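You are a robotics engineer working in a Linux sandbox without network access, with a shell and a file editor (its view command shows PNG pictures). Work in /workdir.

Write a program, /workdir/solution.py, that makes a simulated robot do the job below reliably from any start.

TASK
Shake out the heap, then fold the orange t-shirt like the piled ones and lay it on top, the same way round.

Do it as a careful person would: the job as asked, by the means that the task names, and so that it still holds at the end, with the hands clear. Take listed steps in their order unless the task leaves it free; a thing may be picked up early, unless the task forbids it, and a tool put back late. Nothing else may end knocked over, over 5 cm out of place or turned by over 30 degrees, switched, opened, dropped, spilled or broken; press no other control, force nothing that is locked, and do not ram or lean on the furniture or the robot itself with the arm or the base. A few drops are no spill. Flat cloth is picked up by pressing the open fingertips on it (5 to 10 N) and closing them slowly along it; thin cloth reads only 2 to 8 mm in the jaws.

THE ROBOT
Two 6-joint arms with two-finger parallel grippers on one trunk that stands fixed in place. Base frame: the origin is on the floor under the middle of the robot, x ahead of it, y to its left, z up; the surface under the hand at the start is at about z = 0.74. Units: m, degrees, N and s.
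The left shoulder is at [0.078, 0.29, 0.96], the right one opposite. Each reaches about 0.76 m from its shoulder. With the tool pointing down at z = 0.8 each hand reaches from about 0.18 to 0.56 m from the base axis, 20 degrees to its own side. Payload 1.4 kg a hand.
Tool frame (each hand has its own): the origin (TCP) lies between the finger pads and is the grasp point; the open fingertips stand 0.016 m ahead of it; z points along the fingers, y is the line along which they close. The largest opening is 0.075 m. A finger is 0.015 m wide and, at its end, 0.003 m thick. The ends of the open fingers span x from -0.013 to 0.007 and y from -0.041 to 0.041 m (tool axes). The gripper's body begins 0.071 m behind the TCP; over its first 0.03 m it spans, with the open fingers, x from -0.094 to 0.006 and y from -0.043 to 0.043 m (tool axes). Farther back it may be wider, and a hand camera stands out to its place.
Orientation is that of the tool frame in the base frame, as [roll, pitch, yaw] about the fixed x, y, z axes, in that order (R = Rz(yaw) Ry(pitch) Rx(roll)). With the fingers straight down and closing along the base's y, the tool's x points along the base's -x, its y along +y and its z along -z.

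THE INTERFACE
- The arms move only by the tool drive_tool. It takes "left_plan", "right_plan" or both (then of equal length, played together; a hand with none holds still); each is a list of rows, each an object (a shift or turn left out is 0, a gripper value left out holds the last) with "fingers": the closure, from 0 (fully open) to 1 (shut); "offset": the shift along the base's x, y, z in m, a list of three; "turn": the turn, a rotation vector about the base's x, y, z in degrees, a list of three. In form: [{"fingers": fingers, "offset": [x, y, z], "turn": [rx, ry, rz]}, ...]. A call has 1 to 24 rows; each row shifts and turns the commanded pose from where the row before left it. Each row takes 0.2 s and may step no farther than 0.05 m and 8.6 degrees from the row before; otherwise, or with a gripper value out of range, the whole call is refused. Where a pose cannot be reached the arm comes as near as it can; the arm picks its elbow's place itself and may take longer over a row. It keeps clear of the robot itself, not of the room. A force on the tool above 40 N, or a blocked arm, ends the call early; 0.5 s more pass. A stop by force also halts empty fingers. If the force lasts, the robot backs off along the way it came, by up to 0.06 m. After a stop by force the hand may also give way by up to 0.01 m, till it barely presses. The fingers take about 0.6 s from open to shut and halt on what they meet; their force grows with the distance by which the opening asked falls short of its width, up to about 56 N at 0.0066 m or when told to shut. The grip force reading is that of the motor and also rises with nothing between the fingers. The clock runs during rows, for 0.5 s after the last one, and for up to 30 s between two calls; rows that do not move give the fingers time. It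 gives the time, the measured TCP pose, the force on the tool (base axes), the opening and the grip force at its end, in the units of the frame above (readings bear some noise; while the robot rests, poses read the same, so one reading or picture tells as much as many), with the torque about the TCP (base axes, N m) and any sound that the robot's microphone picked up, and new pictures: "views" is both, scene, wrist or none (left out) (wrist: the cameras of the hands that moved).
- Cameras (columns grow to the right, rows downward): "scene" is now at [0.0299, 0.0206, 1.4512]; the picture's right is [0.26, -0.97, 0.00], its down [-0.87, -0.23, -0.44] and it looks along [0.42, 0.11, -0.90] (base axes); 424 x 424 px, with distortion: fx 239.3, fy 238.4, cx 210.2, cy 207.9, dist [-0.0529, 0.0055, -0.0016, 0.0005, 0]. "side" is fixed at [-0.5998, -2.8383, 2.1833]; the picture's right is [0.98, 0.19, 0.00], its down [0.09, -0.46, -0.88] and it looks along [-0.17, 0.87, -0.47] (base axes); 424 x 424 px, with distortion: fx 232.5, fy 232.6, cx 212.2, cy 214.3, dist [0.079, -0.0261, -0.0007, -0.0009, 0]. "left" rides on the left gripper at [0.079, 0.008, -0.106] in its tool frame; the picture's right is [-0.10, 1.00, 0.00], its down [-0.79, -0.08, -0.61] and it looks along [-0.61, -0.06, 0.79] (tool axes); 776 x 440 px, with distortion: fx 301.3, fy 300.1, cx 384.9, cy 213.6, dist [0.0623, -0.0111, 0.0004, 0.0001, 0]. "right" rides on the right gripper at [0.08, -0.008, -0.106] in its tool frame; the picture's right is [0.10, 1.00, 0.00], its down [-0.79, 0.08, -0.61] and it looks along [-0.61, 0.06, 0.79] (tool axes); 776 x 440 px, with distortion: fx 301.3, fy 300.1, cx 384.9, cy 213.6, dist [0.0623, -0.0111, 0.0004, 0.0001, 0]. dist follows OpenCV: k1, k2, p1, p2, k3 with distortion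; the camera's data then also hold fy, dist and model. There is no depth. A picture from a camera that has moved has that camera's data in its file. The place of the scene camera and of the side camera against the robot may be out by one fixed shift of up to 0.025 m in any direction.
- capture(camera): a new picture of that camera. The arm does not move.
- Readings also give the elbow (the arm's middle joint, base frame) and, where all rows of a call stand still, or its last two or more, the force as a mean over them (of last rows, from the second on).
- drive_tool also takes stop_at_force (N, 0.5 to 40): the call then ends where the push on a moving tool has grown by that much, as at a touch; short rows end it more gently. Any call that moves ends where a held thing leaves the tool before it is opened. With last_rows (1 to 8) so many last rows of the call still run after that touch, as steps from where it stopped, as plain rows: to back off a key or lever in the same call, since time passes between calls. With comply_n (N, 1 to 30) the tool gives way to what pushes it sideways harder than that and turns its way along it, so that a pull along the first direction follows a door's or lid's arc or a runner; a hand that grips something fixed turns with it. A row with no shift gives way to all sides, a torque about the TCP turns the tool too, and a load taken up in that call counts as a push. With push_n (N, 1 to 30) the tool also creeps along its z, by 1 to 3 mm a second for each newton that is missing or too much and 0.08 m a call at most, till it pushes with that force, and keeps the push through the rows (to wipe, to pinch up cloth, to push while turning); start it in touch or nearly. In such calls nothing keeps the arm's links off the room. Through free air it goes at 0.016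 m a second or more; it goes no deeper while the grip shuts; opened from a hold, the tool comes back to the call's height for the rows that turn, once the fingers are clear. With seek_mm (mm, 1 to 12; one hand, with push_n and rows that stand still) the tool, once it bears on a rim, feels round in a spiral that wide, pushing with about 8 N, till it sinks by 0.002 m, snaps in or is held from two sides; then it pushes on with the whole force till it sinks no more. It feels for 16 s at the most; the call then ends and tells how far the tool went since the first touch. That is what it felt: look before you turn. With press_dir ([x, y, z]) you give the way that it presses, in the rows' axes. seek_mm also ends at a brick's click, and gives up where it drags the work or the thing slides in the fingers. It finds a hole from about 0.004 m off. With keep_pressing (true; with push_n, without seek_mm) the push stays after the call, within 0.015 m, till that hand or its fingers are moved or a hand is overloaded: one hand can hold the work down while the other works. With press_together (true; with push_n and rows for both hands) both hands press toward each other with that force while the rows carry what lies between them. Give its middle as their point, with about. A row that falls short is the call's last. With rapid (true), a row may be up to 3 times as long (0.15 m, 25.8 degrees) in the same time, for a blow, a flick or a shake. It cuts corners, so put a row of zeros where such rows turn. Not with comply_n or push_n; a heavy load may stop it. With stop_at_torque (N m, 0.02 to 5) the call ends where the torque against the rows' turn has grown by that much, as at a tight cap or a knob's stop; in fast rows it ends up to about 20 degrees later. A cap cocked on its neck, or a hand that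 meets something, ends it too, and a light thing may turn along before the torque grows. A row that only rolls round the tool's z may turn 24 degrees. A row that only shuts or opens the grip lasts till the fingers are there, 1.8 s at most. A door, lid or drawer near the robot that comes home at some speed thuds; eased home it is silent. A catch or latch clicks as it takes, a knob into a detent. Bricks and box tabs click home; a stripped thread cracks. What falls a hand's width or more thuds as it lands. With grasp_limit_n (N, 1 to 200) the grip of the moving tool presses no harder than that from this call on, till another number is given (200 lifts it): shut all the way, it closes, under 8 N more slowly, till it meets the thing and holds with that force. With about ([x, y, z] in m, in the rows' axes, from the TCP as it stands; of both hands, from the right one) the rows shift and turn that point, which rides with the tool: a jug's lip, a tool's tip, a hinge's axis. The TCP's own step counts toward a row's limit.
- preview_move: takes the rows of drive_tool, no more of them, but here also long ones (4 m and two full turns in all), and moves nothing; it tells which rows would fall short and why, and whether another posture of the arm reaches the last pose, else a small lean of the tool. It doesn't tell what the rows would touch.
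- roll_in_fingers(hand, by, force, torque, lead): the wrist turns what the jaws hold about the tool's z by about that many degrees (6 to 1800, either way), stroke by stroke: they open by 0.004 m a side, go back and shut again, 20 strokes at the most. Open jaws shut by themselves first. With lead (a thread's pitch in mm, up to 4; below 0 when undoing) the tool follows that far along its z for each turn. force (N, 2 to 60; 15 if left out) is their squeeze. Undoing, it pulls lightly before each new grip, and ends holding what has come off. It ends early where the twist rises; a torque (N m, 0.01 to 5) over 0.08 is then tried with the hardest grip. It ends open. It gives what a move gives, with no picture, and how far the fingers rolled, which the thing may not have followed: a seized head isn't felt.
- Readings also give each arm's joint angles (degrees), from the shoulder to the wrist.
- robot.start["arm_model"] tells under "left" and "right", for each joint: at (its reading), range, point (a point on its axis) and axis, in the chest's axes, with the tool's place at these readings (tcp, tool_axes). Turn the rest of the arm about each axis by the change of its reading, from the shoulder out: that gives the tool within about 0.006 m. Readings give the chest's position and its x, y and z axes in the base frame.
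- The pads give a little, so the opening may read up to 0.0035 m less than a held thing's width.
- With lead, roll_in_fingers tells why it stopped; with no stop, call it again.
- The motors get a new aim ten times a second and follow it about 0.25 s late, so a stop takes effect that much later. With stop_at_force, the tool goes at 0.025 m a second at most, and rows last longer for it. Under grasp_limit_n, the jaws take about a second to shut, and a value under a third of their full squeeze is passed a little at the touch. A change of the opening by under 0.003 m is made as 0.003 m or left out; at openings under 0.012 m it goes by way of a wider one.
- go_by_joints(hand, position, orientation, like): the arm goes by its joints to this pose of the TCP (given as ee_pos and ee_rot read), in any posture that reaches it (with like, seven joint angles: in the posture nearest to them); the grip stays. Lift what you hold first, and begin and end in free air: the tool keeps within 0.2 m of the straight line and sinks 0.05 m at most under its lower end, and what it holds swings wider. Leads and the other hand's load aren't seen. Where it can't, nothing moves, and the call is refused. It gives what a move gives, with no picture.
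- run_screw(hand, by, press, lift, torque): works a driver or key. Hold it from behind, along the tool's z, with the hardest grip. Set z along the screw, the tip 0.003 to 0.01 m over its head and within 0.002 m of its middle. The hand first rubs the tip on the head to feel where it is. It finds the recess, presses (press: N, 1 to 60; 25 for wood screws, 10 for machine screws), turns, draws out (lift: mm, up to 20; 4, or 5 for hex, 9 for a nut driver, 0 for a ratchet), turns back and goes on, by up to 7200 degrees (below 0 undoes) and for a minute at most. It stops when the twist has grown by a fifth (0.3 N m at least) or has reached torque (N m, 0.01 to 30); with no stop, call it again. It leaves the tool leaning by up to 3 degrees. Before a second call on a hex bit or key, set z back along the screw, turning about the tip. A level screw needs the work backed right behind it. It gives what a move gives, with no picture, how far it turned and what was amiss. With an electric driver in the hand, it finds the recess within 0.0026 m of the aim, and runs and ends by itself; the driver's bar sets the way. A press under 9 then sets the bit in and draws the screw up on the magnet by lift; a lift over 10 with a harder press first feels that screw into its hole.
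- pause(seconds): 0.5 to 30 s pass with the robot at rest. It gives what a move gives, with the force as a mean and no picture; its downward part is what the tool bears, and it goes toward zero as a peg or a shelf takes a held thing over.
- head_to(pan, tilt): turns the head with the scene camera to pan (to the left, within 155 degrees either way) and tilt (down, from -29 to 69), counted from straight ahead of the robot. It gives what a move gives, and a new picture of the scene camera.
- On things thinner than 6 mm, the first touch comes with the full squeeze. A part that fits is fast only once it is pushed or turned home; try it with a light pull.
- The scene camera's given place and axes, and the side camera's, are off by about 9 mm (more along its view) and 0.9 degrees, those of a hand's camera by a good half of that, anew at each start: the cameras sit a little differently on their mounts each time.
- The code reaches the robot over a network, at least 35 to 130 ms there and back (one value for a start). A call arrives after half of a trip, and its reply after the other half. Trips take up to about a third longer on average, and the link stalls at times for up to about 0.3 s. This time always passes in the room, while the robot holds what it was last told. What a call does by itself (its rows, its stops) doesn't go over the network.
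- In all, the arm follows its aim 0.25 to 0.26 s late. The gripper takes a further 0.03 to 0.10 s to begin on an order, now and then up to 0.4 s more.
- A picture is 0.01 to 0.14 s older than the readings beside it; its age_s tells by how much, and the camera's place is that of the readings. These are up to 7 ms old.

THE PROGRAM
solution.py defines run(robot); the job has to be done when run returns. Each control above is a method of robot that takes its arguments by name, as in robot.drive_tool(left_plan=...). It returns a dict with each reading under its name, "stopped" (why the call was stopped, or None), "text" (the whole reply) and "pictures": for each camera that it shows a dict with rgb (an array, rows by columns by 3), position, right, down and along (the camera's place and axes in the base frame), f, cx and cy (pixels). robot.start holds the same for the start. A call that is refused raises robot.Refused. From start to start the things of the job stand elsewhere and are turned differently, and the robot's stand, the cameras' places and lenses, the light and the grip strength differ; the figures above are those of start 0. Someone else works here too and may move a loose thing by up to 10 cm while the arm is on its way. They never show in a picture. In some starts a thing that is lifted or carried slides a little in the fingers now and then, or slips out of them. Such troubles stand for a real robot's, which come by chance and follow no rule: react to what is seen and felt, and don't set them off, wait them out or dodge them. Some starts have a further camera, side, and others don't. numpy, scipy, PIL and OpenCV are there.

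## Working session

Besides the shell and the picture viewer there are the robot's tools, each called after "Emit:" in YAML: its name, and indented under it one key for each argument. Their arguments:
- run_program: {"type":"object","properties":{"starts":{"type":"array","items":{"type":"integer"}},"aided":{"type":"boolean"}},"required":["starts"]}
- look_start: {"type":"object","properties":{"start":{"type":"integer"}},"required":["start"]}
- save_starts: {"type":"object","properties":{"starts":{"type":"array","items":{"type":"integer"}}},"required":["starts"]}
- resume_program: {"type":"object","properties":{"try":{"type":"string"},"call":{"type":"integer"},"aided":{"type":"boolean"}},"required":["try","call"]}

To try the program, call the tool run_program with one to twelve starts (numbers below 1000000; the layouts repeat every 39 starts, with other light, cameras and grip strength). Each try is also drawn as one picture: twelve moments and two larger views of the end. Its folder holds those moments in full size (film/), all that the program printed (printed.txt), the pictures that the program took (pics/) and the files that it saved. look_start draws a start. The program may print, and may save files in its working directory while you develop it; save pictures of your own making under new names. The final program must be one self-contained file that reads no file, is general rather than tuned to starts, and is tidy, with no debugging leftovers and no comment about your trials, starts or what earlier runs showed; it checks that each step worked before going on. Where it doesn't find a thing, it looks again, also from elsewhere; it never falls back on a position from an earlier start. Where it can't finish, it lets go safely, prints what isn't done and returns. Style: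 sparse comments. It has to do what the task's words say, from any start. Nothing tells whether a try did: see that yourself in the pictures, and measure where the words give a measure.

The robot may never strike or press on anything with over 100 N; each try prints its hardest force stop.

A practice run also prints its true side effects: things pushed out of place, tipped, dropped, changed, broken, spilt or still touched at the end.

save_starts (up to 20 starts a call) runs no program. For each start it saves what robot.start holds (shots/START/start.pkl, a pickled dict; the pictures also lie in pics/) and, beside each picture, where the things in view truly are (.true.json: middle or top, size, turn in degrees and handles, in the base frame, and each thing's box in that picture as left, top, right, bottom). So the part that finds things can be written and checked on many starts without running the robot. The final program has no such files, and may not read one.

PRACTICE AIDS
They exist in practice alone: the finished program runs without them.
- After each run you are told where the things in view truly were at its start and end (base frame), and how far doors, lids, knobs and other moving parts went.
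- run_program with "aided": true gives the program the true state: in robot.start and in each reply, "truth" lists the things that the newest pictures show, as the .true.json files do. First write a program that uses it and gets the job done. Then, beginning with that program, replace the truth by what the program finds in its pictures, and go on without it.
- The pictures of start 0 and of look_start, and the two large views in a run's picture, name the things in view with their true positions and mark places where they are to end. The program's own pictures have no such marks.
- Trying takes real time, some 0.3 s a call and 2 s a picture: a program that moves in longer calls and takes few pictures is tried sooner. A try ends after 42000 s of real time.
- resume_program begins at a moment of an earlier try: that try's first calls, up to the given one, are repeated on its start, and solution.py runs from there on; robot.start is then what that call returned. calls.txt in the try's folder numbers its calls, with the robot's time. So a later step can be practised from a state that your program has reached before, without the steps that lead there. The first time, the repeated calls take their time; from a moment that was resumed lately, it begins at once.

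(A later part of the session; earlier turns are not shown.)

```bash
cd /workdir; cat dev/p2_arm.py
```

```text
# ---------------------------------------------------------------- arms

LINKS = (0.264, 0.2522, 0.0739, 0.1825)
KINK = 13.75
JOINT_LOW, JOINT_HIGH = vec(-150, -84, 30, -83, -70, -112), vec(150, 114, 165, 83, 70, 112)
STIFFNESS = vec(80, 78, 80, 15, 12, 12)
RADII = vec(*[.035] * 4, .05, .04, .04, .04, .045, .035, .04, .035, .04, .05, .03, .025)
WRIST, BULKY = slice(8, 11), [-4, -3, -1]
# Balls round a hand (tool axes from the fingertips, and radius), which must clear the trunk's front beam.
HULL = np.array([(-.075, .041, -.078, .027), (-.075, -.041, -.078, .027), (-.008, .016, -.076, .05),
                 (-.008, -.016, -.076, .05), (.097, 0, -.13, .01), (-.012, 0, -.037, .049), (-.042, 0, -.193, .032)])
BEAM_FRONT, BEAM_BOTTOM, BEAM_TOP = .161, .8, .858
LEEWAY = np.array([(lean, tilt, yaw) for lean in range(-40, 41, 5) for tilt in range(-45, 46, 9)
                   for yaw in range(-30, 31, 10)], float)


class Posture:
    """Joints and covering balls of an arm with its fingertips at tip; takes many attitudes at once."""

    def __init__(self, hand, tip, attitude):
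        x, z = attitude[..., 0], attitude[..., 2]
        base = vec(.06, .3 * SIDE[hand], .96)
        wrist = tip - LINKS[3] * z - .044 * x
        out = (wrist - base) * vec(1, 1, 0)
        out /= np.sqrt(dot(out, out))
        across = np.cross(UP, out)
        last = z - across * dot(z, across)
        last /= np.sqrt(dot(last, last))
        normal = np.cross(last, across)
        shoulder, knuckle = base + .02 * out, wrist - LINKS[2] * last
        span = np.sqrt(dot(knuckle - shoulder, knuckle - shoulder))

        def pitch(v):
            return np.arctan2(dot(v, out), v[..., 2:]) % (2 * np.pi)

        bend = (LINKS[0] ** 2 + span ** 2 - LINKS[1] ** 2) / (2 * LINKS[0] * span)
        upper = pitch(knuckle - shoulder) - np.arccos(np.clip(bend, -1, 1))
        elbow = shoulder + LINKS[0] * (out * np.sin(upper) + UP * np.cos(upper))
        fore = pitch(knuckle - elbow)
        self.joints = vec(0, 0, KINK, -KINK, 0, 0) + np.degrees(np.concatenate(
            [np.arctan2(out[..., 1:2], out[..., :1]), upper, fore - upper, pitch(last) - fore,
             np.arcsin(dot(z, across)), np.arctan2(dot(np.cross(x, normal), z), -dot(normal, x))], -1))
        self.slack = (np.minimum(self.joints - JOINT_LOW, JOINT_HIGH - self.joints).min(-1)
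                      - 1e3 * np.maximum(span[..., 0] - LINKS[0] - LINKS[1], 0))
        self.balls = np.stack([
            *(a + (b - a) * t for a, b in ((shoulder, elbow), (elbow, knuckle)) for t in (0, .25, .5, .75)),
            knuckle, wrist + .04 * normal, wrist + .07 * normal, wrist + .035 * z, tip - .13 * z - .044 * x,
            tip - .11 * z - .05 * x, tip - .05 * z, tip - .122 * z + .08 * x], -2)
        hull = np.concatenate([self.balls[..., WRIST, :], tip + HULL[:, :3] @ np.swapaxes(attitude, -1, -2)], -2)
        nearest = np.clip(hull, (-1, -1, BEAM_BOTTOM), (BEAM_FRONT, 1, BEAM_TOP))
        self.clearance = (np.linalg.norm(hull - nearest, axis=-1) - np.r_[RADII[WRIST], HULL[:, 3]]).min(-1)
        self.pivots = [base, shoulder, elbow, knuckle, wrist, wrist]
        self.hinges = [UP, across, across, across, normal, z]


def pose_of(hand, joints):
    out, across = unit(joints[0]), unit(joints[0] + 90)
    upper, fore, last = (out * np.sin(a) + UP * np.cos(a) for a in
                         np.radians(np.cumsum(joints[1:4]) - vec(0, KINK, 0)))
    z = last * np.cos(np.radians(joints[4])) + across * np.sin(np.radians(joints[4]))
    x = turn(z * joints[5]) @ np.cross(across, last)
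    wrist = vec(.06, .3 * SIDE[hand], .96) + .02 * out + vec(*LINKS[:3]) @ np.array([upper, fore, last])
    return wrist + LINKS[3] * z + .044 * x, np.column_stack([x, np.cross(z, x), z])


def pressing(hand, tip, attitude, force):
    """The command under which the soft joints press the fingertips down at tip with that force."""
    arm = Posture(hand, tip, attitude)
    hinges = np.array(arm.hinges)
    levers = np.cross(hinges, tip - np.array(arm.pivots))
    give = levers @ (-force * UP) / STIFFNESS
    return tip + give @ levers, turn(np.degrees(give @ hinges)) @ attitude


def sunk(hand, pose, z):
    """The pose at height z on the slanting line along which the arm gives way when it presses down."""
    tip, attitude = pose
    give = pressing(hand, tip, attitude, 1)[0] - tip
    return tip + give * (z - tip[2]) / give[2], attitude


def gaps(left, right):
    apart = cdist(left.reshape(-1, 3), right.reshape(-1, 3)).reshape(*left.shape[:2], *right.shape[:2])
    return (apart - RADII[:, None, None] - RADII).min((1, 3))


def attitudes(hand, tips, wish, level, pile):
    """The least costly attitudes near the wished one at all tips: costs, attitudes and balls at each tip."""
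    leeway = LEEWAY[LEEWAY[:, 1] == 0] if level else LEEWAY
    options = (turn(np.outer(leeway[:, 2], UP)) @ wish @ turn(np.outer(leeway[:, 0], [0, -1, 0]))
               @ turn(np.outer(leeway[:, 1], [1, 0, 0])))
    cost = leeway ** 2 @ vec(1, 1, 4 if level else 2)
    arms = [Posture(hand, tip, options) for tip in tips]
    for arm in arms:
        bulky = arm.balls[:, BULKY]
        ground = TABLE + .01
        if pile is not None:
            ground = np.where(np.linalg.norm(pile.local(bulky)[..., :2], axis=-1) < .14, PILE_TOP + .01, ground)
        above = (bulky[..., 2] - RADII[BULKY] - ground).min(1)
        slack = np.minimum(arm.slack, np.minimum(arm.joints[:, 2] - JOINT_LOW[2], JOINT_HIGH[2] - arm.joints[:, 2]) - 15)
        cost = (cost + 1e3 * np.maximum((7 if level else 4) - slack, 0)
                + 1e6 * np.maximum(-np.minimum(above, arm.clearance - .02), 0))
    best = np.argsort(cost)[:200]
    return cost[best], options[best], [arm.balls[best] for arm in arms]


def arrange(wish, *others, level=False, pile=None):
    """Keeps the fingertips where wished and turns the hands so that the arms get there, and to the other poses."""
    options = [attitudes(hand, [poses[hand][0] for poses in (wish, *others)], wish[hand][1], level, pile)
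               for hand in wish]
    total = options[0][0]
    if len(wish) == 2:
        apart = np.min(list(map(gaps, options[0][2], options[1][2])), 0)
        total = total[:, None] + options[1][0] + 2e5 * np.maximum(.036 - apart, 0)
    picks = np.unravel_index(total.argmin(), total.shape)
    return {hand: (wish[hand][0], option[1][i]) for hand, option, i in zip(wish, options, picks)}


def shifted(poses, offset):
    return {hand: (tip + (offset[hand] if isinstance(offset, dict) else offset), attitude)
            for hand, (tip, attitude) in poses.items()}


def parted(poses, distance):
    """The poses with each hand that much farther from the other one."""
    line = poses['left'][0] - poses['right'][0]
    return shifted(poses, {hand: line / np.linalg.norm(line) * distance * SIDE[hand] for hand in HANDS})


def jaws(poses, opening):
    """The poses at which the lower fingertips of tilted jaws, that far open, lie at the given ones."""
    return shifted(poses, {hand: attitude[:, 1] * np.sign(attitude[2, 1]) * opening / 2
                           for hand, (_, attitude) in poses.items()})


class Arms:
    """Moves the hands by poses: {hand: (fingertip position, attitude)}."""

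    PARKED = {'left': (vec(.25, .52, .96), facing(0, 10)), 'right': (vec(.2, -.58, .98), facing(-40))}

    def __init__(self, robot):
        self.robot, self.reading = robot, robot.start
        self.aim = {hand: self.pose(hand) for hand in HANDS}

    def pose(self, hand):
        attitude = Rotation.from_euler('xyz', self.reading[hand + '_ee_rot'], degrees=True).as_matrix()
        return np.array(self.reading[hand + '_ee_pos']) + TIP * attitude[:, 2], attitude

    def sight(self, hand):
        return self.reading['pictures'][hand], *self.pose(hand), self.reading[hand + '_finger_gap']

    def holds(self, hand):
        return .0004 < self.reading[hand + '_finger_gap'] < .02

    def play(self, steps, openings=None, views=None, **options):
        """Runs one row a step and returns how many steps were left undone."""
        for first in range(0, len(steps), 24):
            plans = {hand + '_plan': [] for hand in steps[0]}
            for i, step in enumerate(steps[first:first + 24], first):
                for hand, (tip, attitude) in step.items():
                    tip0, attitude0 = self.aim[hand]
                    row = {'offset': (tip - tip0 - TIP * (attitude - attitude0)[:, 2]).tolist(),
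                           'turn': turn_between(attitude0, attitude).tolist()}
                    if openings is not None:
                        row['fingers'] = float(1 - openings[min(i, len(openings) - 1)] / .075)
                    plans[hand + '_plan'].append(row)
                    self.aim[hand] = tip, attitude
            if views and first + 24 >= len(steps):
                options['views'] = views
            self.reading = self.robot.drive_tool(**plans, **options)
            if self.reading['stopped'] or 'short by' in self.reading['text']:
                self.aim.update({hand: self.pose(hand) for hand in steps[0]})
                return len(steps) - first
        return 0

    def route(self, ways, speed, rate=40):
        keys = [{hand: self.aim[hand] for hand in ways[0]}, *ways]
        turns = [{h: turn_between(a[h][1], b[h][1]) for h in b} for a, b in zip(keys, ways)]
        times = np.cumsum([0] + [
            max(max(np.linalg.norm(b[h][0] - a[h][0]) / speed, np.linalg.norm(t[h]) / rate, 1e-6) for h in b)
            for a, b, t in zip(keys, ways, turns)])
        steps = []
        for now in np.linspace(0, times[-1], int(times[-1] / .2) + 2)[1:]:
            i = min(np.searchsorted(times, now), len(ways)) - 1
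            share = (now - times[i]) / (times[i + 1] - times[i])
            steps.append({h: (tip + (ways[i][h][0] - tip) * share, turn(turns[i][h] * share) @ attitude)
                          for h, (tip, attitude) in keys[i].items()})
        return steps

    def go(self, *ways, speed=.2, rest=0, **options):
        steps = self.route(ways, speed)
        return not self.play(steps + steps[-1:] * rest, **options)

    def travel(self, goal, **options):
        """Goes through free air by even turns of the joints."""
        for _ in range(2):
            ends = {h: (Posture(h, *self.aim[h]).joints, Posture(h, *goal[h]).joints) for h in goal}
            ways = [{h: pose_of(h, a + (b - a) * share) for h, (a, b) in ends.items()}
                    for share in np.linspace(0, 1, 13)[1:-1]]
            if self.go(*ways, goal, speed=.235, **options):
                return
        raise Failed('the hands could not get to their place')

    def park(self, **options):
        self.travel(self.PARKED, **options)

    def carry(self, *ways, speed=.18, **options):
        """Follows the ways with cloth in both hands, and goes on after a mere hitch."""
        for _ in range(3):
            done = self.go(*ways, speed=speed, **options)
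            if not all(map(self.holds, HANDS)):
                raise Failed('the shirt slipped out of the fingers')
            if done:
                return
            distance = [sum(np.linalg.norm(way[h][0] - self.aim[h][0]) for h in HANDS) for way in ways]
            ways = ways[min(np.argmin(distance) + 1, len(ways) - 1):]
        if distance[-1] > .04:
            raise Failed('the hands could not carry the shirt on')

    def press(self, poses, force=6, **options):
        """Lowers the fingertips on to what lies under them; the force may be given for each hand."""
        poses = dict(poses)
        force = force if isinstance(force, dict) else dict.fromkeys(poses, force)
        ways = [{hand: sunk(hand, pose, pose[0][2] + .012) for hand, pose in poses.items()}]
        for _ in range(4):
            self.go(*ways, {hand: pressing(hand, *pose, force[hand]) for hand, pose in poses.items()},
                    speed=.025, rest=2, stop_at_force=25, **options)
            if self.reading['stopped']:
                return False
            excess = {hand: self.reading.get(hand + '_mean force', self.reading[hand + '_force'])[2] - force[hand]
                      for hand in poses}
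            wrong = [hand for hand in poses if not -1.5 < excess[hand] < 8]
            if not wrong:
                break
            ways = []
            for hand in wrong:
                poses[hand] = sunk(hand, poses[hand], self.pose(hand)[0][2] - (.002 if excess[hand] < 0 else 0))
        return True

    def pinch(self, hands, opening):
        """Closes the pressing fingertips along the cloth, and returns the hands that got too little of it."""
        poses = {hand: self.aim[hand] for hand in hands}
        self.play([shifted(poses, UP * .0015 * (i % 2)) for i in range(7)],
                  openings=[*np.linspace(opening, .015, 6)[1:], 0])
        return [hand for hand in hands if self.reading[hand + '_finger_gap'] < .001]

    def let_go(self):
        self.play([self.aim], openings=[.03])
        back = shifted(self.aim, {hand: -.035 * attitude[:, 2] for hand, (_, attitude) in self.aim.items()})
        self.go(arrange(back), arrange(shifted(parted(back, .025), UP * .07)), speed=.12)

    def scoop(self, poses, opening, depth):
        """Slides the lower fingertips of tilted jaws from the poses under two opposite edges, and shuts them."""
        start = jaws({hand: sunk(hand, pose, self.pose(hand)[0][2] + .001) for hand, pose in poses.items()}, -opening)
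        end = parted(start, -depth)
        self.play([jaws(start, opening)])
        for _ in range(4):
            if self.go(jaws(end, opening), speed=.025, stop_at_force=18):
                break
            stuck = max(HANDS, key=lambda hand: np.linalg.norm(jaws(end, opening)[hand][0] - self.aim[hand][0]))
            end.update(shifted({stuck: end[stuck]}, UP * .0015))
            self.go({stuck: shifted(parted(self.aim, .004), UP * .004)[stuck]})
        else:
            return False
        openings = [*np.linspace(opening, .015, 6)[1:], 0, 0]
        self.play([jaws(end, max(width, .01)) for width in openings], openings=openings)
        return all(map(self.holds, HANDS))

    def unclasp(self):
        lower = jaws(self.aim, -.01)
        self.play([jaws(lower, width) for width in (.02, .03, .03)], openings=[.02, .03])
        out = arrange(shifted(parted(self.aim, .04), UP * .012))
        self.go(out, speed=.06)
        self.go(*(arrange(shifted(parted(out, .01), UP * rise)) for rise in (.03, .06, .1)), speed=.15)
```

```bash
cd /workdir; cat dev/p4_job.py
```

```text
# ---------------------------------------------------------------- the job

FLOOR = TABLE + .002
GAZES = ((-8, 62), (-22, 58), (8, 58))
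TRAY_HALF_WIDTH = .115
PINCH, INSET = .04, .01
SCOOP = .05
P = dict(B=0, stack=1, arch=.11, taut=.006, tilt=60, tilt_s=54, depth=.032, clasp=.03, nose=10, roll=45, fold=.08, fold_hem=.072, short=.035, shoulder=.022, over=.0, turn=135,
         inset=.009, inside=.011, toe=65, flip_tilt=10, star=.42, end=-.01, comb=.035, back=-.02, dip=.015, dip2=.08, flag=20, yaw=55, lead=.012)


def crease_of(back, side):
    """The line along which a side is folded, from the shoulder toward the hem."""
    return back.moved(-.08, side * P['fold'], side * np.degrees((P['fold_hem'] - P['fold']) / .28))


def flanking(frame, z, half, tilt, pitch=0):
    """Hands tilted in from the two sides, one finger over the other."""
    both = turn([0, 0, frame.angle]) @ turn([0, -pitch, 0])
    return {hand: (frame(0, SIDE[hand] * half, z), both @ facing(0, 0, -SIDE[hand] * tilt)) for hand in HANDS}


def rolled(frame, z, half, tilt, roll, pitch=0):
    """Flanking hands, rolled to turn an end over; the right one is upside down, to have room for that."""
    (left, upright), (right, inverted) = flanking(frame, z, half, tilt, pitch).values()
    return {'left': (left, upright @ turn([0, 0, -min(roll, 112)])),
            'right': (right, turn([0, 0, -24]) @ inverted @ turn([0, 0, roll + 180]))}


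def rolled_back(frame, z, half, tilt, roll):
    (left, first), (right, second) = flanking(frame, z, half, tilt).values()
    return {'left': (left, first @ turn([0, 0, min(roll, 112)])), 'right': (right, second @ turn([0, 0, -roll]))}


def arch(start, end, height):
    """Poses on an arch from one to the other."""
    return [{hand: (tip + (end[hand][0] - tip) * (1 - np.cos(np.pi * share)) / 2
                    + UP * height * np.sin(np.pi * share),
                    turn(turn_between(attitude, end[hand][1]) * share) @ attitude)
             for hand, (tip, attitude) in start.items()} for share in np.linspace(0, 1, 7)[1:]]


def reaching(hand, tip, heading):
    """The attitude nearest to that heading in which the hand gets to a place on the table."""
    way = tip[:2] - vec(.06, .3 * SIDE[hand])
    far = np.linalg.norm(way)
    return facing(np.interp(far, (.55, .7), (heading, np.degrees(np.arctan2(way[1], way[0])))),
                  np.interp(far, (.4, .55, .7), (5, 20, 48)))


class Job:
    def __init__(self, robot):
        self.robot, self.arms = robot, Arms(robot)
        self.gaze, self.camera_shift, self.camera_turn = None, np.zeros(3), np.eye(3)
        self.scene = self.shirt = self.pile = self.cameras = None
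        self.bias = dict.fromkeys(HANDS, np.zeros(3))

    def view(self, reading):
        view = View(reading['pictures']['scene'])
        view.position, view.axes = view.position + self.camera_shift, view.axes @ self.camera_turn
        return view

    def see(self, scene):
        self.scene, self.shirt, self.pile = scene, Shirt(scene), find_pile(scene)
        return self.pile is not None and self.shirt.area > .005

    def look(self):
        self.arms.park()
        for gaze in GAZES:
            reading = (self.robot.capture(camera='scene') if gaze == self.gaze
                       else self.robot.head_to(pan=gaze[0], tilt=gaze[1]))
            self.gaze = gaze
            if self.see(self.view(reading)):
                return
        raise Failed('the shirt and the pile are not both in sight')

    def calibrate(self):
        """Sets the head's camera right by what the hands' cameras see from close by."""
        arms, scene, shirt = self.arms, self.scene, self.shirt.spread()
        arms.travel(arrange({'left': (shirt(-.02, 0, .79), facing(shirt.angle, -10)),
                             'right': (self.pile(0, 0, .83), facing(self.pile.angle, -10))}),
                    rest=1, views='wrist')
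        self.cameras = {hand: HandCamera(*arms.sight(hand)) for hand in HANDS}
        views = [(self.cameras[hand].view(*arms.sight(hand)), arms.pose(hand)[0], vec(.004, .004, .004, 3, 3, 3))
                 for hand in HANDS]
        shift = offset_between(scene.cover(ORANGE, TABLE + .005), views[0][0].cover(ORANGE, TABLE + .005))
        rough = scene.moved(np.r_[shift, 0, 0, 0], scene.position)
        self.see(rough)
        cameras, _ = adjust([(rough, rough.position, vec(.02, .02, .02, .7, .7, .7))] + views,
                            [(ORANGE, FLAT_EDGES, self.shirt.spread()), (TEAL, PILE_EDGES, self.pile)],
                            (.025, .02, .012, .008, .006))
        self.camera_shift = cameras[0].position - scene.position
        self.camera_turn = scene.axes.T @ cameras[0].axes
        self.see(cameras[0])
        arms.go(arrange(shifted(arms.aim, UP * .07)))

    def aims(self, wish):
        return arrange(shifted(wish, self.bias), pile=self.pile)

    def carry(self, *wishes, **options):
        self.arms.carry(*map(self.aims, wishes), **options)

    def standing(self, hand):
        """Where the pressing fingertips truly are, going by the cloth's edges in the hand's picture."""
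        picture, tip, attitude, opening = self.arms.sight(hand)
        view = self.cameras[hand].view(picture, tip, attitude, opening)
        true, agreement = self.shirt.align(view, jaws({hand: (tip, attitude)}, -opening)[hand][0])
        rotation = true.axes @ view.axes.T
        seen = true.position + rotation @ (tip - view.position)
        if agreement < .8 or np.linalg.norm(seen - tip) > .032:
            return vec(*(tip - self.bias[hand])[:2], tip[2]), attitude, agreement
        return seen, rotation @ attitude, agreement

    def set_down(self, poses, opening, force, level):
        """Presses the open fingertips on the table at these places, and returns the poses that it took."""
        arms, places = self.arms, {hand: tip for hand, (tip, _) in poses.items()}
        arms.travel(arrange(shifted(parted(poses, .025), UP * .11), pile=self.pile))
        ways, self.bias = [shifted(poses, UP * .03)], dict.fromkeys(HANDS, np.zeros(3))
        for tries_left in (2, 1, 0):
            arms.go(*ways, openings=[opening])
            if not arms.press(poses, force, views='wrist'):
                raise Failed('the hands could not get down to the shirt')
            better, right = {}, True
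            for hand, pose in poses.items():
                aim, attitude = sunk(hand, pose, arms.pose(hand)[0][2] - .001)
                tip, true, agreement = self.standing(hand)
                self.bias[hand] = arms.pose(hand)[0] - tip
                miss = (places[hand] - tip)[:2]
                slope = np.cross(UP, true[:, 1]) * np.degrees(true[2, 1]) * level
                right &= np.linalg.norm(miss) < .005 and np.linalg.norm(slope) < 2
                better[hand] = aim + vec(*miss, 0), turn(slope) @ attitude
            if right or not tries_left:
                return poses
            poses, ways = better, [shifted(arms.aim, UP * .025), shifted(better, UP * .018)]

    def take(self, wish):
        """Pinches up the shirt with both hands, and returns their poses."""
        poses = arrange(wish, shifted(wish, UP * .04), level=True, pile=self.pile)
        self.set_down(poses, PINCH, 6, True)
        if not self.arms.pinch(PINCH):
            raise Failed('the fingers got no hold of the shirt')
        return poses

    def clasp(self, wish, depth, SCOOP=SCOOP):
        """Slides the lower fingers from the wished places that far under two side edges, and shuts the jaws."""
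        fitted = arrange(jaws(shifted(parted(wish, -depth), UP * .005), .02), jaws(wish, SCOOP),
                         jaws(shifted(wish, UP * .03), SCOOP), pile=self.pile)
        poses = self.set_down(jaws({hand: (wish[hand][0], fitted[hand][1]) for hand in HANDS}, SCOOP), SCOOP, 3, False)
        if not self.arms.scoop(poses, SCOOP, depth):
            raise Failed('the fingers got no hold of the folded shirt')

    def slide(self, starts, ends):
        """Presses the fingertips on the cloth at the starts, and slides it to the ends."""
        arms = self.arms
        first, last = (arrange({hand: (tip + UP * .003, reaching(hand, tip, 0)) for hand, tip in tips.items()},
                               pile=self.pile) for tips in (starts, ends))
        arms.travel(arrange(shifted(first, UP * .1), pile=self.pile))
        arms.go(shifted(first, UP * .03), openings=[.015])
        if not arms.press(first, 3):
            raise Failed('the hands could not get down to the shirt')
        arms.go({hand: pressing(hand, vec(*tip[:2], arms.pose(hand)[0][2]), attitude, 3)
                 for hand, (tip, attitude) in last.items()}, speed=.025, stop_at_force=25)
        arms.go(*(shifted({hand: arms.pose(hand) for hand in HANDS}, UP * rise) for rise in (.015, .1)), speed=.1)

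    def rim(self):
        """How far to the left the pile's tray goes where the shirt is folded."""
        return max(self.pile(x - self.pile.x, TRAY_HALF_WIDTH)[1] for x in (.36, .46))

    def berth(self):
        """Where the star of the open shirt can lie clear of the tray."""
        return Frame(P['star'], max(self.rim() + .225, .095), 5)

    def shake(self, wish):
        high = self.aims(wish)
        low = shifted(high, -UP * .045)
        self.arms.play([high, low] * 3 + [low] * 2, rapid=True)

    def draw_out(self, shirt):
        """Draws the shirt by its shoulders to where the hands have room at its hem."""
        goal = Frame(.51, (shirt.y + self.berth().y) / 2, shirt.angle / 3)
        self.slide(*({hand: frame(.06, SIDE[hand] * .1, FLOOR) for hand in HANDS} for frame in (shirt, goal)))

    def shake_out(self, shirt):
        """Lifts the shirt by its hem corners, shakes it and lays it face down, the collar toward the robot."""
        inset, toe = P['inset'], P['toe']
        half = HALF_WIDTH - P['inside']
        grip, place, length = shirt.moved(HEM + inset), self.berth().moved(-COLLAR), COLLAR - HEM - inset

        def holding(frame, height, pitch, share=1, tilt=P['flip_tilt'], taut=P['taut']):
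            swing = toe + share * (180 - 2 * toe)
            both = turn([0, 0, frame.angle]) @ turn([0, -pitch, 0])
            headings = {'left': min(swing, 115), 'right': 180 - swing}
            return {hand: (frame(0, SIDE[hand] * (half + taut), FLOOR + height),
                           both @ turn([-SIDE[hand] * tilt, 0, 0]) @ facing(headings[hand])) for hand in HANDS}

        held = self.take(holding(grip, 0, 0, 0, 0, 0))
        self.carry(shifted(held, UP * .05 + shirt.axes[0] * .01), holding(grip.moved(.06), .15, 10, .3),
                   holding(grip.moved(.1), .26, 30, .6), holding(place.moved(.08), length + .05, 45, .8), speed=.2)
        self.shake(holding(place.moved(.08), length + .08, 45, .8))
        self.carry(holding(place.moved(P['back'] - .01), length + .025, 45, .8), speed=.12)
        end = place.moved(length + P['end'])
        self.carry(*[holding(place.moved(along), height, pitch) for along, height, pitch in (
            (P['back'], length - P['dip'], 45), (.05, length - P['dip2'], 35), (length - .16, .15, 15), (length - .07, .07, 5))],
            holding(end, .014, 5), speed=.15)
        self.arms.play([self.arms.aim] * 2, openings=[.03])
        combed = shifted(self.arms.aim, {hand: end.axes[0] * P['comb'] + end.axes[1] * SIDE[hand] * .035 for hand in HANDS})
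        self.arms.go(arrange(combed), arrange(shifted(parted(combed, .01), UP * .03)),
                     arrange(shifted(parted(combed, .02), UP * .1)), speed=.1)

    def smooth(self, back):
        """Strokes both sleeves outward."""
        self.slide({hand: back(*self.shirt.cuff(back, SIDE[hand]) + (.003, -SIDE[hand] * .022), FLOOR) for hand in HANDS},
                   {hand: back(-.045, SIDE[hand] * .205, FLOOR) for hand in HANDS})

    def bare_view(self):
        """The head's latest view, without the arms."""
        view = self.view(self.arms.reading)
        for hand in HANDS:
            view.hide(Posture(hand, *self.arms.pose(hand)).balls)
        return view

    def overhang(self, back, side, goal):
        """How far the crease lies outside its place, at the hem (left hand) and at the shoulder (right hand)."""
        view = self.bare_view()
        crease, excess = crease_of(self.shirt.follow(view, back, side, goal), side), {}
        for hand, stretch in (('left', (.19, .27)), ('right', (-.02, .04))):
            points = np.array([crease(along, 0, TABLE + .012) for along in np.linspace(*stretch, 15)])
            found, offsets = view.ends(ORANGE, points, points * 0 + side * crease.axes[1], .04)
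            excess[hand] = np.median(offsets[found]) if found.sum() > 3 else np.nan
        return excess

    def fold_side(self, back, side, shift):
        """Draws the shirt outward by shift at a hem corner and a sleeve, and lays that side over the back."""
        hem = self.shirt.reach(back, side * .11, 1) - .02
        widest = .2 if side < 0 else np.clip(.26 - back(-.06, 0)[1], .15, .2)
        spots = {'left': vec(hem, self.shirt.edge(back, hem, side) - side * INSET),
                 'right': self.shirt.shoulder(back, side, widest, INSET)}
        headings = {'left': back.angle, 'right': back.angle + (55 if side > 0 else -45)}
        held = self.take({hand: (back(*spot, FLOOR), reaching(hand, back(*spot), headings[hand]))
                          for hand, spot in spots.items()})
        goal = back.moved(0, side * shift)
        crease = crease_of(goal, side)
        places = {hand: crease.local(goal(*spot))[:2] * vec(1, side) for hand, spot in spots.items()}
        lengths = {hand: radius - P['short'] for hand, (_, radius) in places.items()}
        laid = {'left': turn(crease.axes[0] * side * P['roll']) @ held['left'][1],
                'right': turn(-goal.axes[1] * P['flag']) @ facing(goal.angle - side * P['yaw'])}
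        rise = np.interp(goal(*spots['right'])[1] - self.rim(), (-.04, -.01), (.06, 0)) + (.04 if side * shift > .01 else 0)

        def holding(out, up, share):
            poses = {}
            for hand, (along, radius) in places.items():
                radius = np.interp(out, (-1, 1), (lengths[hand], radius))
                height = .02 + max(up * radius, rise * (out > -.1) * (hand == 'right'))
                poses[hand] = (crease(along, side * out * radius, FLOOR + height),
                               turn(turn_between(held[hand][1], laid[hand]) * share) @ held[hand][1])
            return poses

        self.carry(shifted(held, UP * .012), holding(1, 0, 0), holding(.6, .35, .15), holding(0, .65, .55),
                   holding(-.5, .4, .9), holding(-1, 0, 1), speed=.1, views='scene')
        for _ in range(3):
            excess = {hand: np.nan_to_num(value) for hand, value in self.overhang(back, side, goal).items()}
            if max(excess.values()) < .004:
                break
            for hand in HANDS:
                lengths[hand] = min(lengths[hand] + np.clip(1.8 * excess[hand], -.008, .04), .135)
            self.carry(holding(-1, 0, 1), speed=.05, views='scene')
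        self.arms.let_go()
        return goal

    def fold_over(self, strip, length):
        """Carries the shoulders over on to the hem."""
        along = np.mean([self.shirt.reach(strip, across, -1) for across in (-.065, .065)]) + P['shoulder']
        right, left = (self.shirt.edge(strip, along + .005, side) for side in (-1, 1))
        grip, half = strip.moved(along, (left + right) / 2), (left - right) / 2 + .012
        self.clasp(rolled(grip, FLOOR, half, P['tilt_s'], 0), P['depth'])
        half += .004 - P['depth']
        start = self.aims(rolled(grip, FLOOR + .02, half, P['tilt_s'], 0))
        laid = self.aims(rolled(strip.moved(-along + P['over']), FLOOR + .025, half, 50, P['turn']))
        self.arms.carry(start, *map(arrange, arch(start, laid, P['arch'])), speed=.12)
        self.arms.unclasp()
        return strip.moved(length / 2)

    def fold_hem(self, strip, length):
        """Carries the hem over on to the shoulders."""
        along = min(self.shirt.reach(strip, across, 1) for across in (-.055, .055)) - .022
        right, left = (self.shirt.edge(strip, along - .005, side) for side in (-1, 1))
        grip, half = strip.moved(along, (left + right) / 2), (left - right) / 2 + .012
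        self.clasp(flanking(grip, FLOOR, half, P['tilt']), P['depth'])
        half += .004 - P['depth']
        start = self.aims(flanking(grip, FLOOR + .02, half, P['tilt']))
        laid = self.aims(rolled_back(strip.moved(-length + .05), FLOOR + .04, half, 50, P['turn']))
        self.arms.carry(start, *map(arrange, arch(start, laid, .08)), speed=.12)
        self.arms.unclasp()
        return strip.moved(-length / 2)

    def turn_over(self, packet, length):
        along = -length + .055
        right, left = (self.shirt.edge(packet, along, side) for side in (-1, 1))
        grip, half = packet.moved(along, (left + right) / 2), (left - right) / 2 + .012
        self.clasp(rolled(grip, FLOOR, half, P['tilt_s'], 0), .04, .06)
        half += .004 - .04
        start = self.aims(rolled(grip, FLOOR + .02, half, P['tilt_s'], 0))
        laid = self.aims(rolled(packet.moved(2 * length - along), FLOOR + .025, half, 50, P['turn']))
        self.arms.carry(start, *map(arrange, arch(start, laid, .11)), speed=.12)
        self.arms.unclasp()
        return packet.moved(2 * length)

    def stack(self, packet, under):
        """Takes the folded shirt by the side edges of both its halves, and sets it on the pile."""
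        along, nose = P['clasp'], P['nose']
        upper, lower = (vec(*(shirt.edge(packet, along, side) for side in (-1, 1))) for shirt in (self.shirt, under))
        middle = (max(upper[0], lower[0]) + min(upper[1], lower[1])) / 2
        inner, outer = min(np.abs(np.r_[upper, lower] - middle)) - .02, max(np.abs(upper - middle)) + .012
        inner = np.clip(inner, max(outer - .055, .036), outer - .03)
        grip, place, half = packet.moved(along, middle), self.pile.moved(along, middle), inner + .004
        self.clasp(flanking(grip, FLOOR, outer, P['tilt']), outer - inner)
        self.carry(flanking(grip, .8, half, P['tilt'], nose), flanking(grip, .92, half, 50, nose), speed=.1)
        self.carry(*[flanking(grip.toward(place.moved(-P['lead']), share), .92, half, 50, nose) for share in (.25, .5, .75, 1)], speed=.15)
        self.carry(flanking(place.moved(-P['lead']), .86, half, 50, nose), flanking(place.moved(-P['lead'] / 3), .83, half, 50, nose * .7),
                   flanking(place, PILE_TOP + .008, half, 50), speed=.05)
        self.arms.unclasp()

    def do(self):
        self.look()
        self.calibrate()
        shirt = self.shirt.spread()
        if min(shirt(HEM, across)[0] for across in (-.125, .125)) < .27:
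            self.draw_out(shirt)
            self.look()
        self.shake_out(self.shirt.spread())
        self.look()
        back = self.shirt.face_down()
        if min(abs(self.shirt.cuff(back, side)[1]) for side in (-1, 1)) < .2:
            self.smooth(back)
            self.look()
            back = self.shirt.face_down()
        rim = self.rim()
        back = self.fold_side(back, -1, max(back.y - max(rim + .15, np.clip(rim + .19, .055, .07)), 0))
        self.look()
        back = self.shirt.refit(back, -1)
        back = self.fold_side(back, 1, max(rim + .19 - back(-.08, 0)[1], 0))
        self.finish(back.angle)

    def finish(self, angle):
        self.look()
        strip, length, half = self.shirt.box(angle, TABLE + .015)
        under = self.shirt
        if P['B']:
            place = self.fold_hem(strip, length)
            self.look()
            packet, length, half = self.shirt.box(place.angle, TABLE + .025)
            place, under = self.turn_over(packet, length), None
        else:
            place = self.fold_over(strip, length)
        self.look()
        packet, length, half = self.shirt.box(place.angle, TABLE + .025)
        if P['stack']:
            self.stack(packet, under or self.shirt)
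        self.arms.park()


def run(robot):
    Job(robot).do()
```

```bash
cd /workdir; cat dev/p3_see.py
```

```text
# ---------------------------------------------------------------- sight

def outline(corners, z, step=.005):
    """Points along a closed line of (along, across) corners, and the normals on its left."""
    points, normals = [], []
    for a, b in zip(corners, np.roll(corners, -1, 0)):
        length = np.linalg.norm(b - a)
        count = max(1, int(length / step))
        points += [[*(a + (b - a) * (i + .5) / count), z] for i in range(count)]
        normals += [vec(a[1] - b[1], b[0] - a[0], 0) / length] * count
    return np.array(points), np.array(normals)


def joined(*outlines):
    return tuple(np.vstack(parts) for parts in zip(*outlines))


# The shirt's frame has its origin in the star on the chest.
HEM, NECK, COLLAR, HALF_WIDTH = -.219, .125, .141, .135
HALF = [(HEM, .135), (-.015, .135), (-.03, .169), (.045, .216), (.103, .113), (.13, .056), (.141, .047),
        (.129, .025)]
SHIRT = np.array(HALF + [(NECK, 0)] + [(a, -b) for a, b in HALF[::-1]])
STAR = np.array([unit(36 * i)[:2] * (.016 if i % 2 else .04) for i in range(10)])
FOLDED = np.array([(-.083, .062), (-.072, .068), (-.022, .077), (.048, .079), (.066, .075), (.079, .054),
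                   (.089, .048), (.083, .03), (.079, 0), (.081, -.02), (.088, -.037), (.078, -.043),
                   (.075, -.062), (.066, -.073), (.05, -.079), (-.064, -.075), (-.077, -.066),
                   (-.083, -.04), (-.087, 0)])
FLAT_EDGES = joined(outline(SHIRT, TABLE + .004), outline(STAR, TABLE + .007))
PILE_EDGES = outline(FOLDED, PILE_TOP - .01)
# A colour is its strong channel, its weak one and the least log ratio of the two.
ORANGE, TEAL = (0, 2, .48), (1, 0, .37)
CELL = .002
GRID = np.stack(np.meshgrid(np.arange(.05, .81, CELL), np.arange(-.64, .6, CELL), [0.], indexing='ij'),
                -1)[:, :, 0]


class View:
    """A picture with its camera."""

    def __init__(self, picture):
        self.position = np.array(picture['position'], float)
        self.axes = np.array([picture[key] for key in ('right', 'down', 'along')], float).T
        self.focal = vec(picture['f'], picture.get('fy', picture['f']))
        self.centre = vec(picture['cx'], picture['cy'])
        self.lens = picture.get('dist', np.zeros(5))
        self.rgb = cv2.GaussianBlur(picture['rgb'].astype(np.float32), (0, 0), .6) + 3

    def moved(self, change, pivot):
        view, rotation = copy.copy(self), turn(change[3:])
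        view.position = pivot + rotation @ (self.position - pivot) + change[:3]
        view.axes = rotation @ self.axes
        return view

    def project(self, points):
        seen = (points - self.position) @ self.axes
        x, y = np.moveaxis(seen[..., :2] / np.maximum(seen[..., 2:], 1e-3), -1, 0)
        k1, k2, p1, p2 = self.lens[:4]
        r = np.minimum(x * x + y * y, 3)
        gain = 1 + k1 * r + k2 * r * r
        return self.centre + self.focal * np.stack([x * gain + 2 * p1 * x * y + p2 * (r + 2 * x * x),
                                                    y * gain + 2 * p2 * x * y + p1 * (r + 2 * y * y)], -1)

    def sample(self, points):
        pixels = self.project(points).astype(np.float32)
        return cv2.remap(self.rgb, pixels, None, cv2.INTER_LINEAR, borderValue=(np.nan,) * 3)

    def tint(self, colour, points):
        """By how much the colour passes its test at the points, allowing for glare, and its chroma."""
        rgb = self.sample(points)
        strong, weak = rgb[..., colour[0]], rgb[..., colour[1]]
        return np.log(strong / weak) + np.clip(strong / 130 - 1.83, 0, 1) - colour[2], strong - weak

    def cover(self, colour, z):
        """Over GRID at height z: 1 where the colour shows, -1 where another does, 0 where unseen."""
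        return np.nan_to_num(np.sign(self.tint(colour, GRID + UP * z)[0]))

    def hide(self, balls):
        """Blanks what these balls of an arm may cover."""
        hidden = np.zeros(self.rgb.shape[:2], np.uint8)
        sizes = (RADII + .015) * self.focal[0] / ((balls - self.position) @ self.axes[:, 2])
        for centre, size in zip(self.project(balls), sizes):
            cv2.circle(hidden, centre.round().astype(int).tolist(), int(np.clip(size, 1, 200)), 1, -1)
        self.rgb[hidden > 0] = np.nan

    def ends(self, colour, points, normals, reach):
        """Where the colour ends along each normal: which were found, and how far out."""
        offsets = np.linspace(-reach, reach, 41)
        level, chroma = self.tint(colour, points[:, None] + normals[:, None] * offsets[:, None])
        width = int(np.clip(.05 / reach, 2, 8))
        crossing = (level[:, :-2 * width] > 0) & (level[:, 2 * width:] < 0)
        drop = np.where(crossing, np.nan_to_num(chroma[:, :-2 * width] - chroma[:, 2 * width:]), 0)
        middle = offsets[width:-width]
        best = middle[(drop * (1 - .5 * np.abs(middle) / reach)).argmax(1)]
        weight = np.maximum(drop, 0) ** 2 * (np.abs(middle - best[:, None]) < .004)
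        return drop.max(1) > 12, (weight @ middle) / (weight.sum(1) + 1e-9)

    def edges(self, colour, points, normals, reach):
        """The same ends in the picture: which were found, their pixels, the pixel normals."""
        found, offsets = self.ends(colour, points, normals, reach)
        spots = points + normals * offsets[:, None]
        pixels = self.project(spots)
        tangent = self.project(spots + np.cross(UP, normals) * 1e-3) - pixels
        return found, pixels[found], (tangent[:, ::-1] * vec(1, -1) / np.sqrt(dot(tangent, tangent)))[found]


class HandCamera:
    """A hand's camera, set right on its mount by the open fingertips that it shows."""

    def __init__(self, picture, tip, attitude, opening):
        view, ends, seen = View(picture), self.ends(tip, attitude, opening), []
        for column, row in view.project(ends).round().astype(int):
            patch = view.rgb[row - 45:row + 45, column - 35:column + 35]
            behind, finger = np.median(patch[:8].reshape(-1, 3), 0), patch[-8:].reshape(-1, 3)
            finger = finger[np.argsort(finger.sum(1))[:100]].mean(0)
            dark = biggest((patch - (behind + finger) / 2) @ (behind - finger) < 0)
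            top = dark.any(1).argmax()
            seen.append([column - 35 + np.nonzero(dark[top:top + 3])[1].mean(), row - 45 + top] if top
                        else [np.nan] * 2)
        self.shift = np.zeros(3)
        if np.isfinite(seen).all():
            fit = least_squares(lambda x: np.r_[(view.project(ends - attitude @ x * .005) - seen).ravel(), x],
                                np.zeros(3))
            if fit.cost < 15:
                self.shift = fit.x * .005

    @staticmethod
    def ends(tip, attitude, opening):
        return tip + np.outer([-1, 1], attitude[:, 1] * (opening / 2 + .0025)) + attitude[:, 0] * .004

    def view(self, picture, tip, attitude, opening):
        """The picture's view, with the gripper blanked."""
        view = View(picture)
        view.position += attitude @ self.shift
        rows, columns = np.indices(view.rgb.shape[:2])
        for (column, row), outward in zip(view.project(self.ends(tip, attitude, opening)), (-1, 1)):
            down, out = rows - row + 8, (columns - column) * outward
            view.rgb[(down > 120) | (down > 0) & (out > -12 - .15 * down) & (out < 10 + 1.3 * down)] = np.nan
        return view


def biggest(mask):
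    count, labels, stats, _ = cv2.connectedComponentsWithStats(mask.astype(np.uint8), connectivity=4)
    return labels == 1 + stats[1:, 4].argmax() if count > 1 else mask


def drawn(corners, frame):
    cells = (frame.world(np.c_[corners, np.zeros(len(corners))]) - GRID[0, 0])[:, 1::-1] / CELL
    mask = np.zeros(GRID.shape[:2], np.uint8)
    return cv2.fillPoly(mask, [np.round(cells * 16).astype(np.int32)], 1, shift=4) > 0


def overlap(a, b):
    return (a & b).sum() / max((a | b).sum(), 1)


def adjust(views, things, reaches=(.02, .012, .008, .006), freedom=(.03, .03, 10)):
    """Fits cameras and things to the edges seen.

    views: (view, pivot, spread of its six errors); things: (colour, edges, frame).
    """
    def state(x):
        cameras, places = x[:6 * len(views)].reshape(-1, 6), x[6 * len(views):].reshape(-1, 3)
        return ([view.moved(c * spread, pivot) for (view, pivot, spread), c in zip(views, cameras)],
                [frame.moved(*(p * freedom)) for (_, _, frame), p in zip(things, places)])

    def misfit(x):
        cameras, frames = state(x)
        return np.concatenate([x] + [
            dot(cameras[i].project(frames[j].world(things[j][1][0][found])) - pixels, normals)[:, 0]
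            * 200 / cameras[i].rgb.shape[1] for i, j, (found, pixels, normals) in matches])

    x = np.zeros(6 * len(views) + 3 * len(things))
    for reach in reaches:
        cameras, frames = state(x)
        matches = [(i, j, camera.edges(colour, frames[j].world(points), normals @ frames[j].axes, reach))
                   for i, camera in enumerate(cameras) for j, (colour, (points, normals), _) in enumerate(things)]
        x = least_squares(misfit, x, loss='soft_l1', xtol=1e-3, max_nfev=12).x
    return state(x)


def locate(view, colour, edges, frame, reaches=(.02, .012, .008, .006)):
    return adjust([(view, view.position, np.zeros(6))], [(colour, edges, frame)], reaches)[1][0]


def best_turn(mask, corners, middle):
    angle = max(range(-180, 180, 4), key=lambda a: overlap(mask, drawn(corners, Frame(*middle[:2], a))))
    return Frame(*middle[:2], angle)


def collar_shading(view, frame):
    """How uneven the pile's top looks where the frame puts the collar."""
    along, across = np.meshgrid(np.arange(.015, .066, .003), np.arange(-.036, .037, .003))
    shade = np.log(view.sample(frame.world(np.dstack([along, across, 0 * along + PILE_TOP]))).sum(-1))
    return np.nan_to_num(np.abs(cv2.Laplacian(cv2.GaussianBlur(shade, (0, 0), 1), -1))[2:-2, 2:-2]).mean()


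def find_pile(view):
    top = biggest(view.cover(TEAL, PILE_TOP - .01) > 0)
    if not .018 < top.sum() * CELL ** 2 < .032:
        return None
    rough = best_turn(top, FOLDED, GRID[top].mean(0))
    rough = max((rough.moved(angle=angle) for angle in (0, 90, 180, -90)), key=lambda f: collar_shading(view, f))
    pile = locate(view, TEAL, PILE_EDGES, rough)
    return Frame(pile.x, pile.y, (pile.angle + 180) % 360 - 180)


class Shirt:
    """What a view shows of the shirt on the table."""

    def __init__(self, view):
        self.view = view
        cloth = biggest(view.cover(ORANGE, TABLE + .007) > 0)
        self.mask = binary_fill_holes(cloth)
        self.area = self.mask.sum() * CELL ** 2
        star = biggest(self.mask & ~cloth)
        self.star = GRID[star].mean(0) if .0009 < star.sum() * CELL ** 2 < .003 else None

    def spread(self):
        """Its frame if it lies open with the front up."""
        if self.star is None:
            return None
        frame = locate(self.view, ORANGE, FLAT_EDGES, best_turn(self.mask, SHIRT, self.star))
        return frame if overlap(self.mask, drawn(SHIRT, frame)) > .75 else None

    def face_down(self):
        """Its frame, with the first axis toward the hem, when the collar is toward the robot."""
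        middle, best = GRID[self.mask].mean(0), (0, None)
        for angle in range(140, 231, 3):
            frame = Frame(*middle[:2], angle).moved(.03)
            model = drawn(SHIRT, frame)
            shift = offset_between(model * 1., self.mask * 1.)
            frame = Frame(*(frame(0, 0) + shift)[:2], angle)
            best = max(best, (overlap(self.mask, drawn(SHIRT, frame)), frame), key=lambda fit: fit[0])
        return self.refit(best[1].moved(angle=-180))

    def refit(self, back, folded=0):
        """The frame of the face-down shirt, fitted to its body's edges except on the folded side."""
        points, normals = outline(SHIRT, TABLE + .004)
        keep = (points[:, 0] > -.19) & (np.abs(points[:, 1]) < .136) & (-points[:, 1] * folded < .06)
        return locate(self.view, ORANGE, (points[keep], normals[keep]), back.moved(angle=180)).moved(angle=-180)

    def rim(self):
        """The points and normals of its outline."""
        contour = max(cv2.findContours(self.mask.astype(np.uint8), cv2.RETR_EXTERNAL, cv2.CHAIN_APPROX_NONE)[0], key=len)
        corners = cv2.approxPolyDP(contour, 1, True)[::-1, 0]
        points, normals = outline(GRID[corners[:, 1], corners[:, 0], :2], TABLE + .004)
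        return points + normals * CELL / 2, normals

    def align(self, view, tip):
        """The view of a hand with a fingertip on the table at tip, moved to agree with this one, and how well."""
        drop = UP * (TABLE + .002 - tip[2])
        view, tip = view.moved(np.r_[drop, 0, 0, 0], tip), tip + drop
        near = view.cover(ORANGE, TABLE + .004) * (np.linalg.norm(GRID[..., :2] - tip[:2], axis=-1) < .08)
        shift = -offset_between(self.mask * 2. - 1, near)
        rim = self.rim()
        view = adjust([(view.moved(np.r_[shift, 0, 0, 0], tip), tip + shift, vec(.01, .01, .001, 4, 4, 4))],
                      [(ORANGE, rim, Frame(0, 0, 0))], (.03, .025, .02, .012, .008), 0)[0][0]
        seen = np.isfinite(view.sample(rim[0] + rim[1] * vec(-.006, .006)[:, None, None])).all((0, 2))
        return view, view.edges(ORANGE, *rim, .006)[0][seen].mean() if seen.any() else 0

    def follow(self, view, back, side, expected):
        """Where the frame back has gone in a later view, going by the outline of the side left lying."""
        points, normals = self.rim()
        points, normals = back.local(points), normals @ back.axes.T
        keep = side * points[:, 1] < np.where(points[:, 0] < -.1, .03, -.02)
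        return locate(view, ORANGE, (points[keep], normals[keep]), expected, (.03, .02, .012, .008))

    def cuff(self, back, side):
        """The outermost point of a sleeve."""
        cells = back.local(GRID[self.mask])[:, :2]
        cells = cells[cells[:, 0] < .03]
        return cells[side * cells[:, 1] >= np.percentile(side * cells[:, 1], 99.7)].mean(0)

    def shoulder(self, back, side, widest, inset):
        """A place that far inside the upper seam of a sleeve, as far out as the sleeve allows."""
        across = side * min(widest, abs(self.cuff(back, side)[1]) - .017)
        return vec(self.reach(back, across, -1) + .004 + inset * .87, across - side * inset * .5)

    def edge(self, frame, along, side):
        """How far the cloth goes to that side at this place on the first axis."""
        return self.reach(frame.moved(angle=90), -along, side)

    def reach(self, frame, across, sign):
        """How far the cloth goes toward the collar (sign 1) or the hem (sign -1) on that line."""
        cells = frame.local(GRID[self.mask])
        along = cells[np.abs(cells[:, 1] - across) < .008, 0] * sign
        return sign * np.percentile(along, 99.5) if len(along) else 0.

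    def box(self, angle, top):
        """The middle of the folded shirt, turned nearly by angle, with its half length and half width."""
        cells = GRID[binary_fill_holes(self.view.cover(ORANGE, top) > 0) & self.mask]
        frame = Frame(*cells.mean(0)[:2], angle)
        for _ in range(3):
            local = frame.local(cells)
            stations = np.linspace(*np.percentile(local[:, 0], [12, 85]), 9)
            sides = np.array([np.percentile(local[np.abs(local[:, 0] - a) < .006, 1], [0, 100]) for a in stations])
            slope, across = np.polyfit(stations, sides.mean(1), 1)
            ends = np.percentile(local[np.abs(local[:, 1]) < .06, 0], [.3, 99.7])
            frame = frame.moved(ends.mean(), across, np.degrees(slope))
        return frame, np.ptp(ends) / 2, np.diff(sides).mean() / 2


def offset_between(first, second, reach=35):
    """How far the second cover of GRID puts a thing from where the first one does."""
    score = cv2.matchTemplate(first.astype(np.float32), second[reach:-reach, reach:-reach].astype(np.float32),
                              cv2.TM_CCORR)
    shifts = reach - np.stack(np.indices(score.shape), -1).reshape(-1, 2)
    return np.r_[shifts[(score.ravel() - .3 * dot(shifts, shifts)[:, 0]).argmax()] * CELL, 0]
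```

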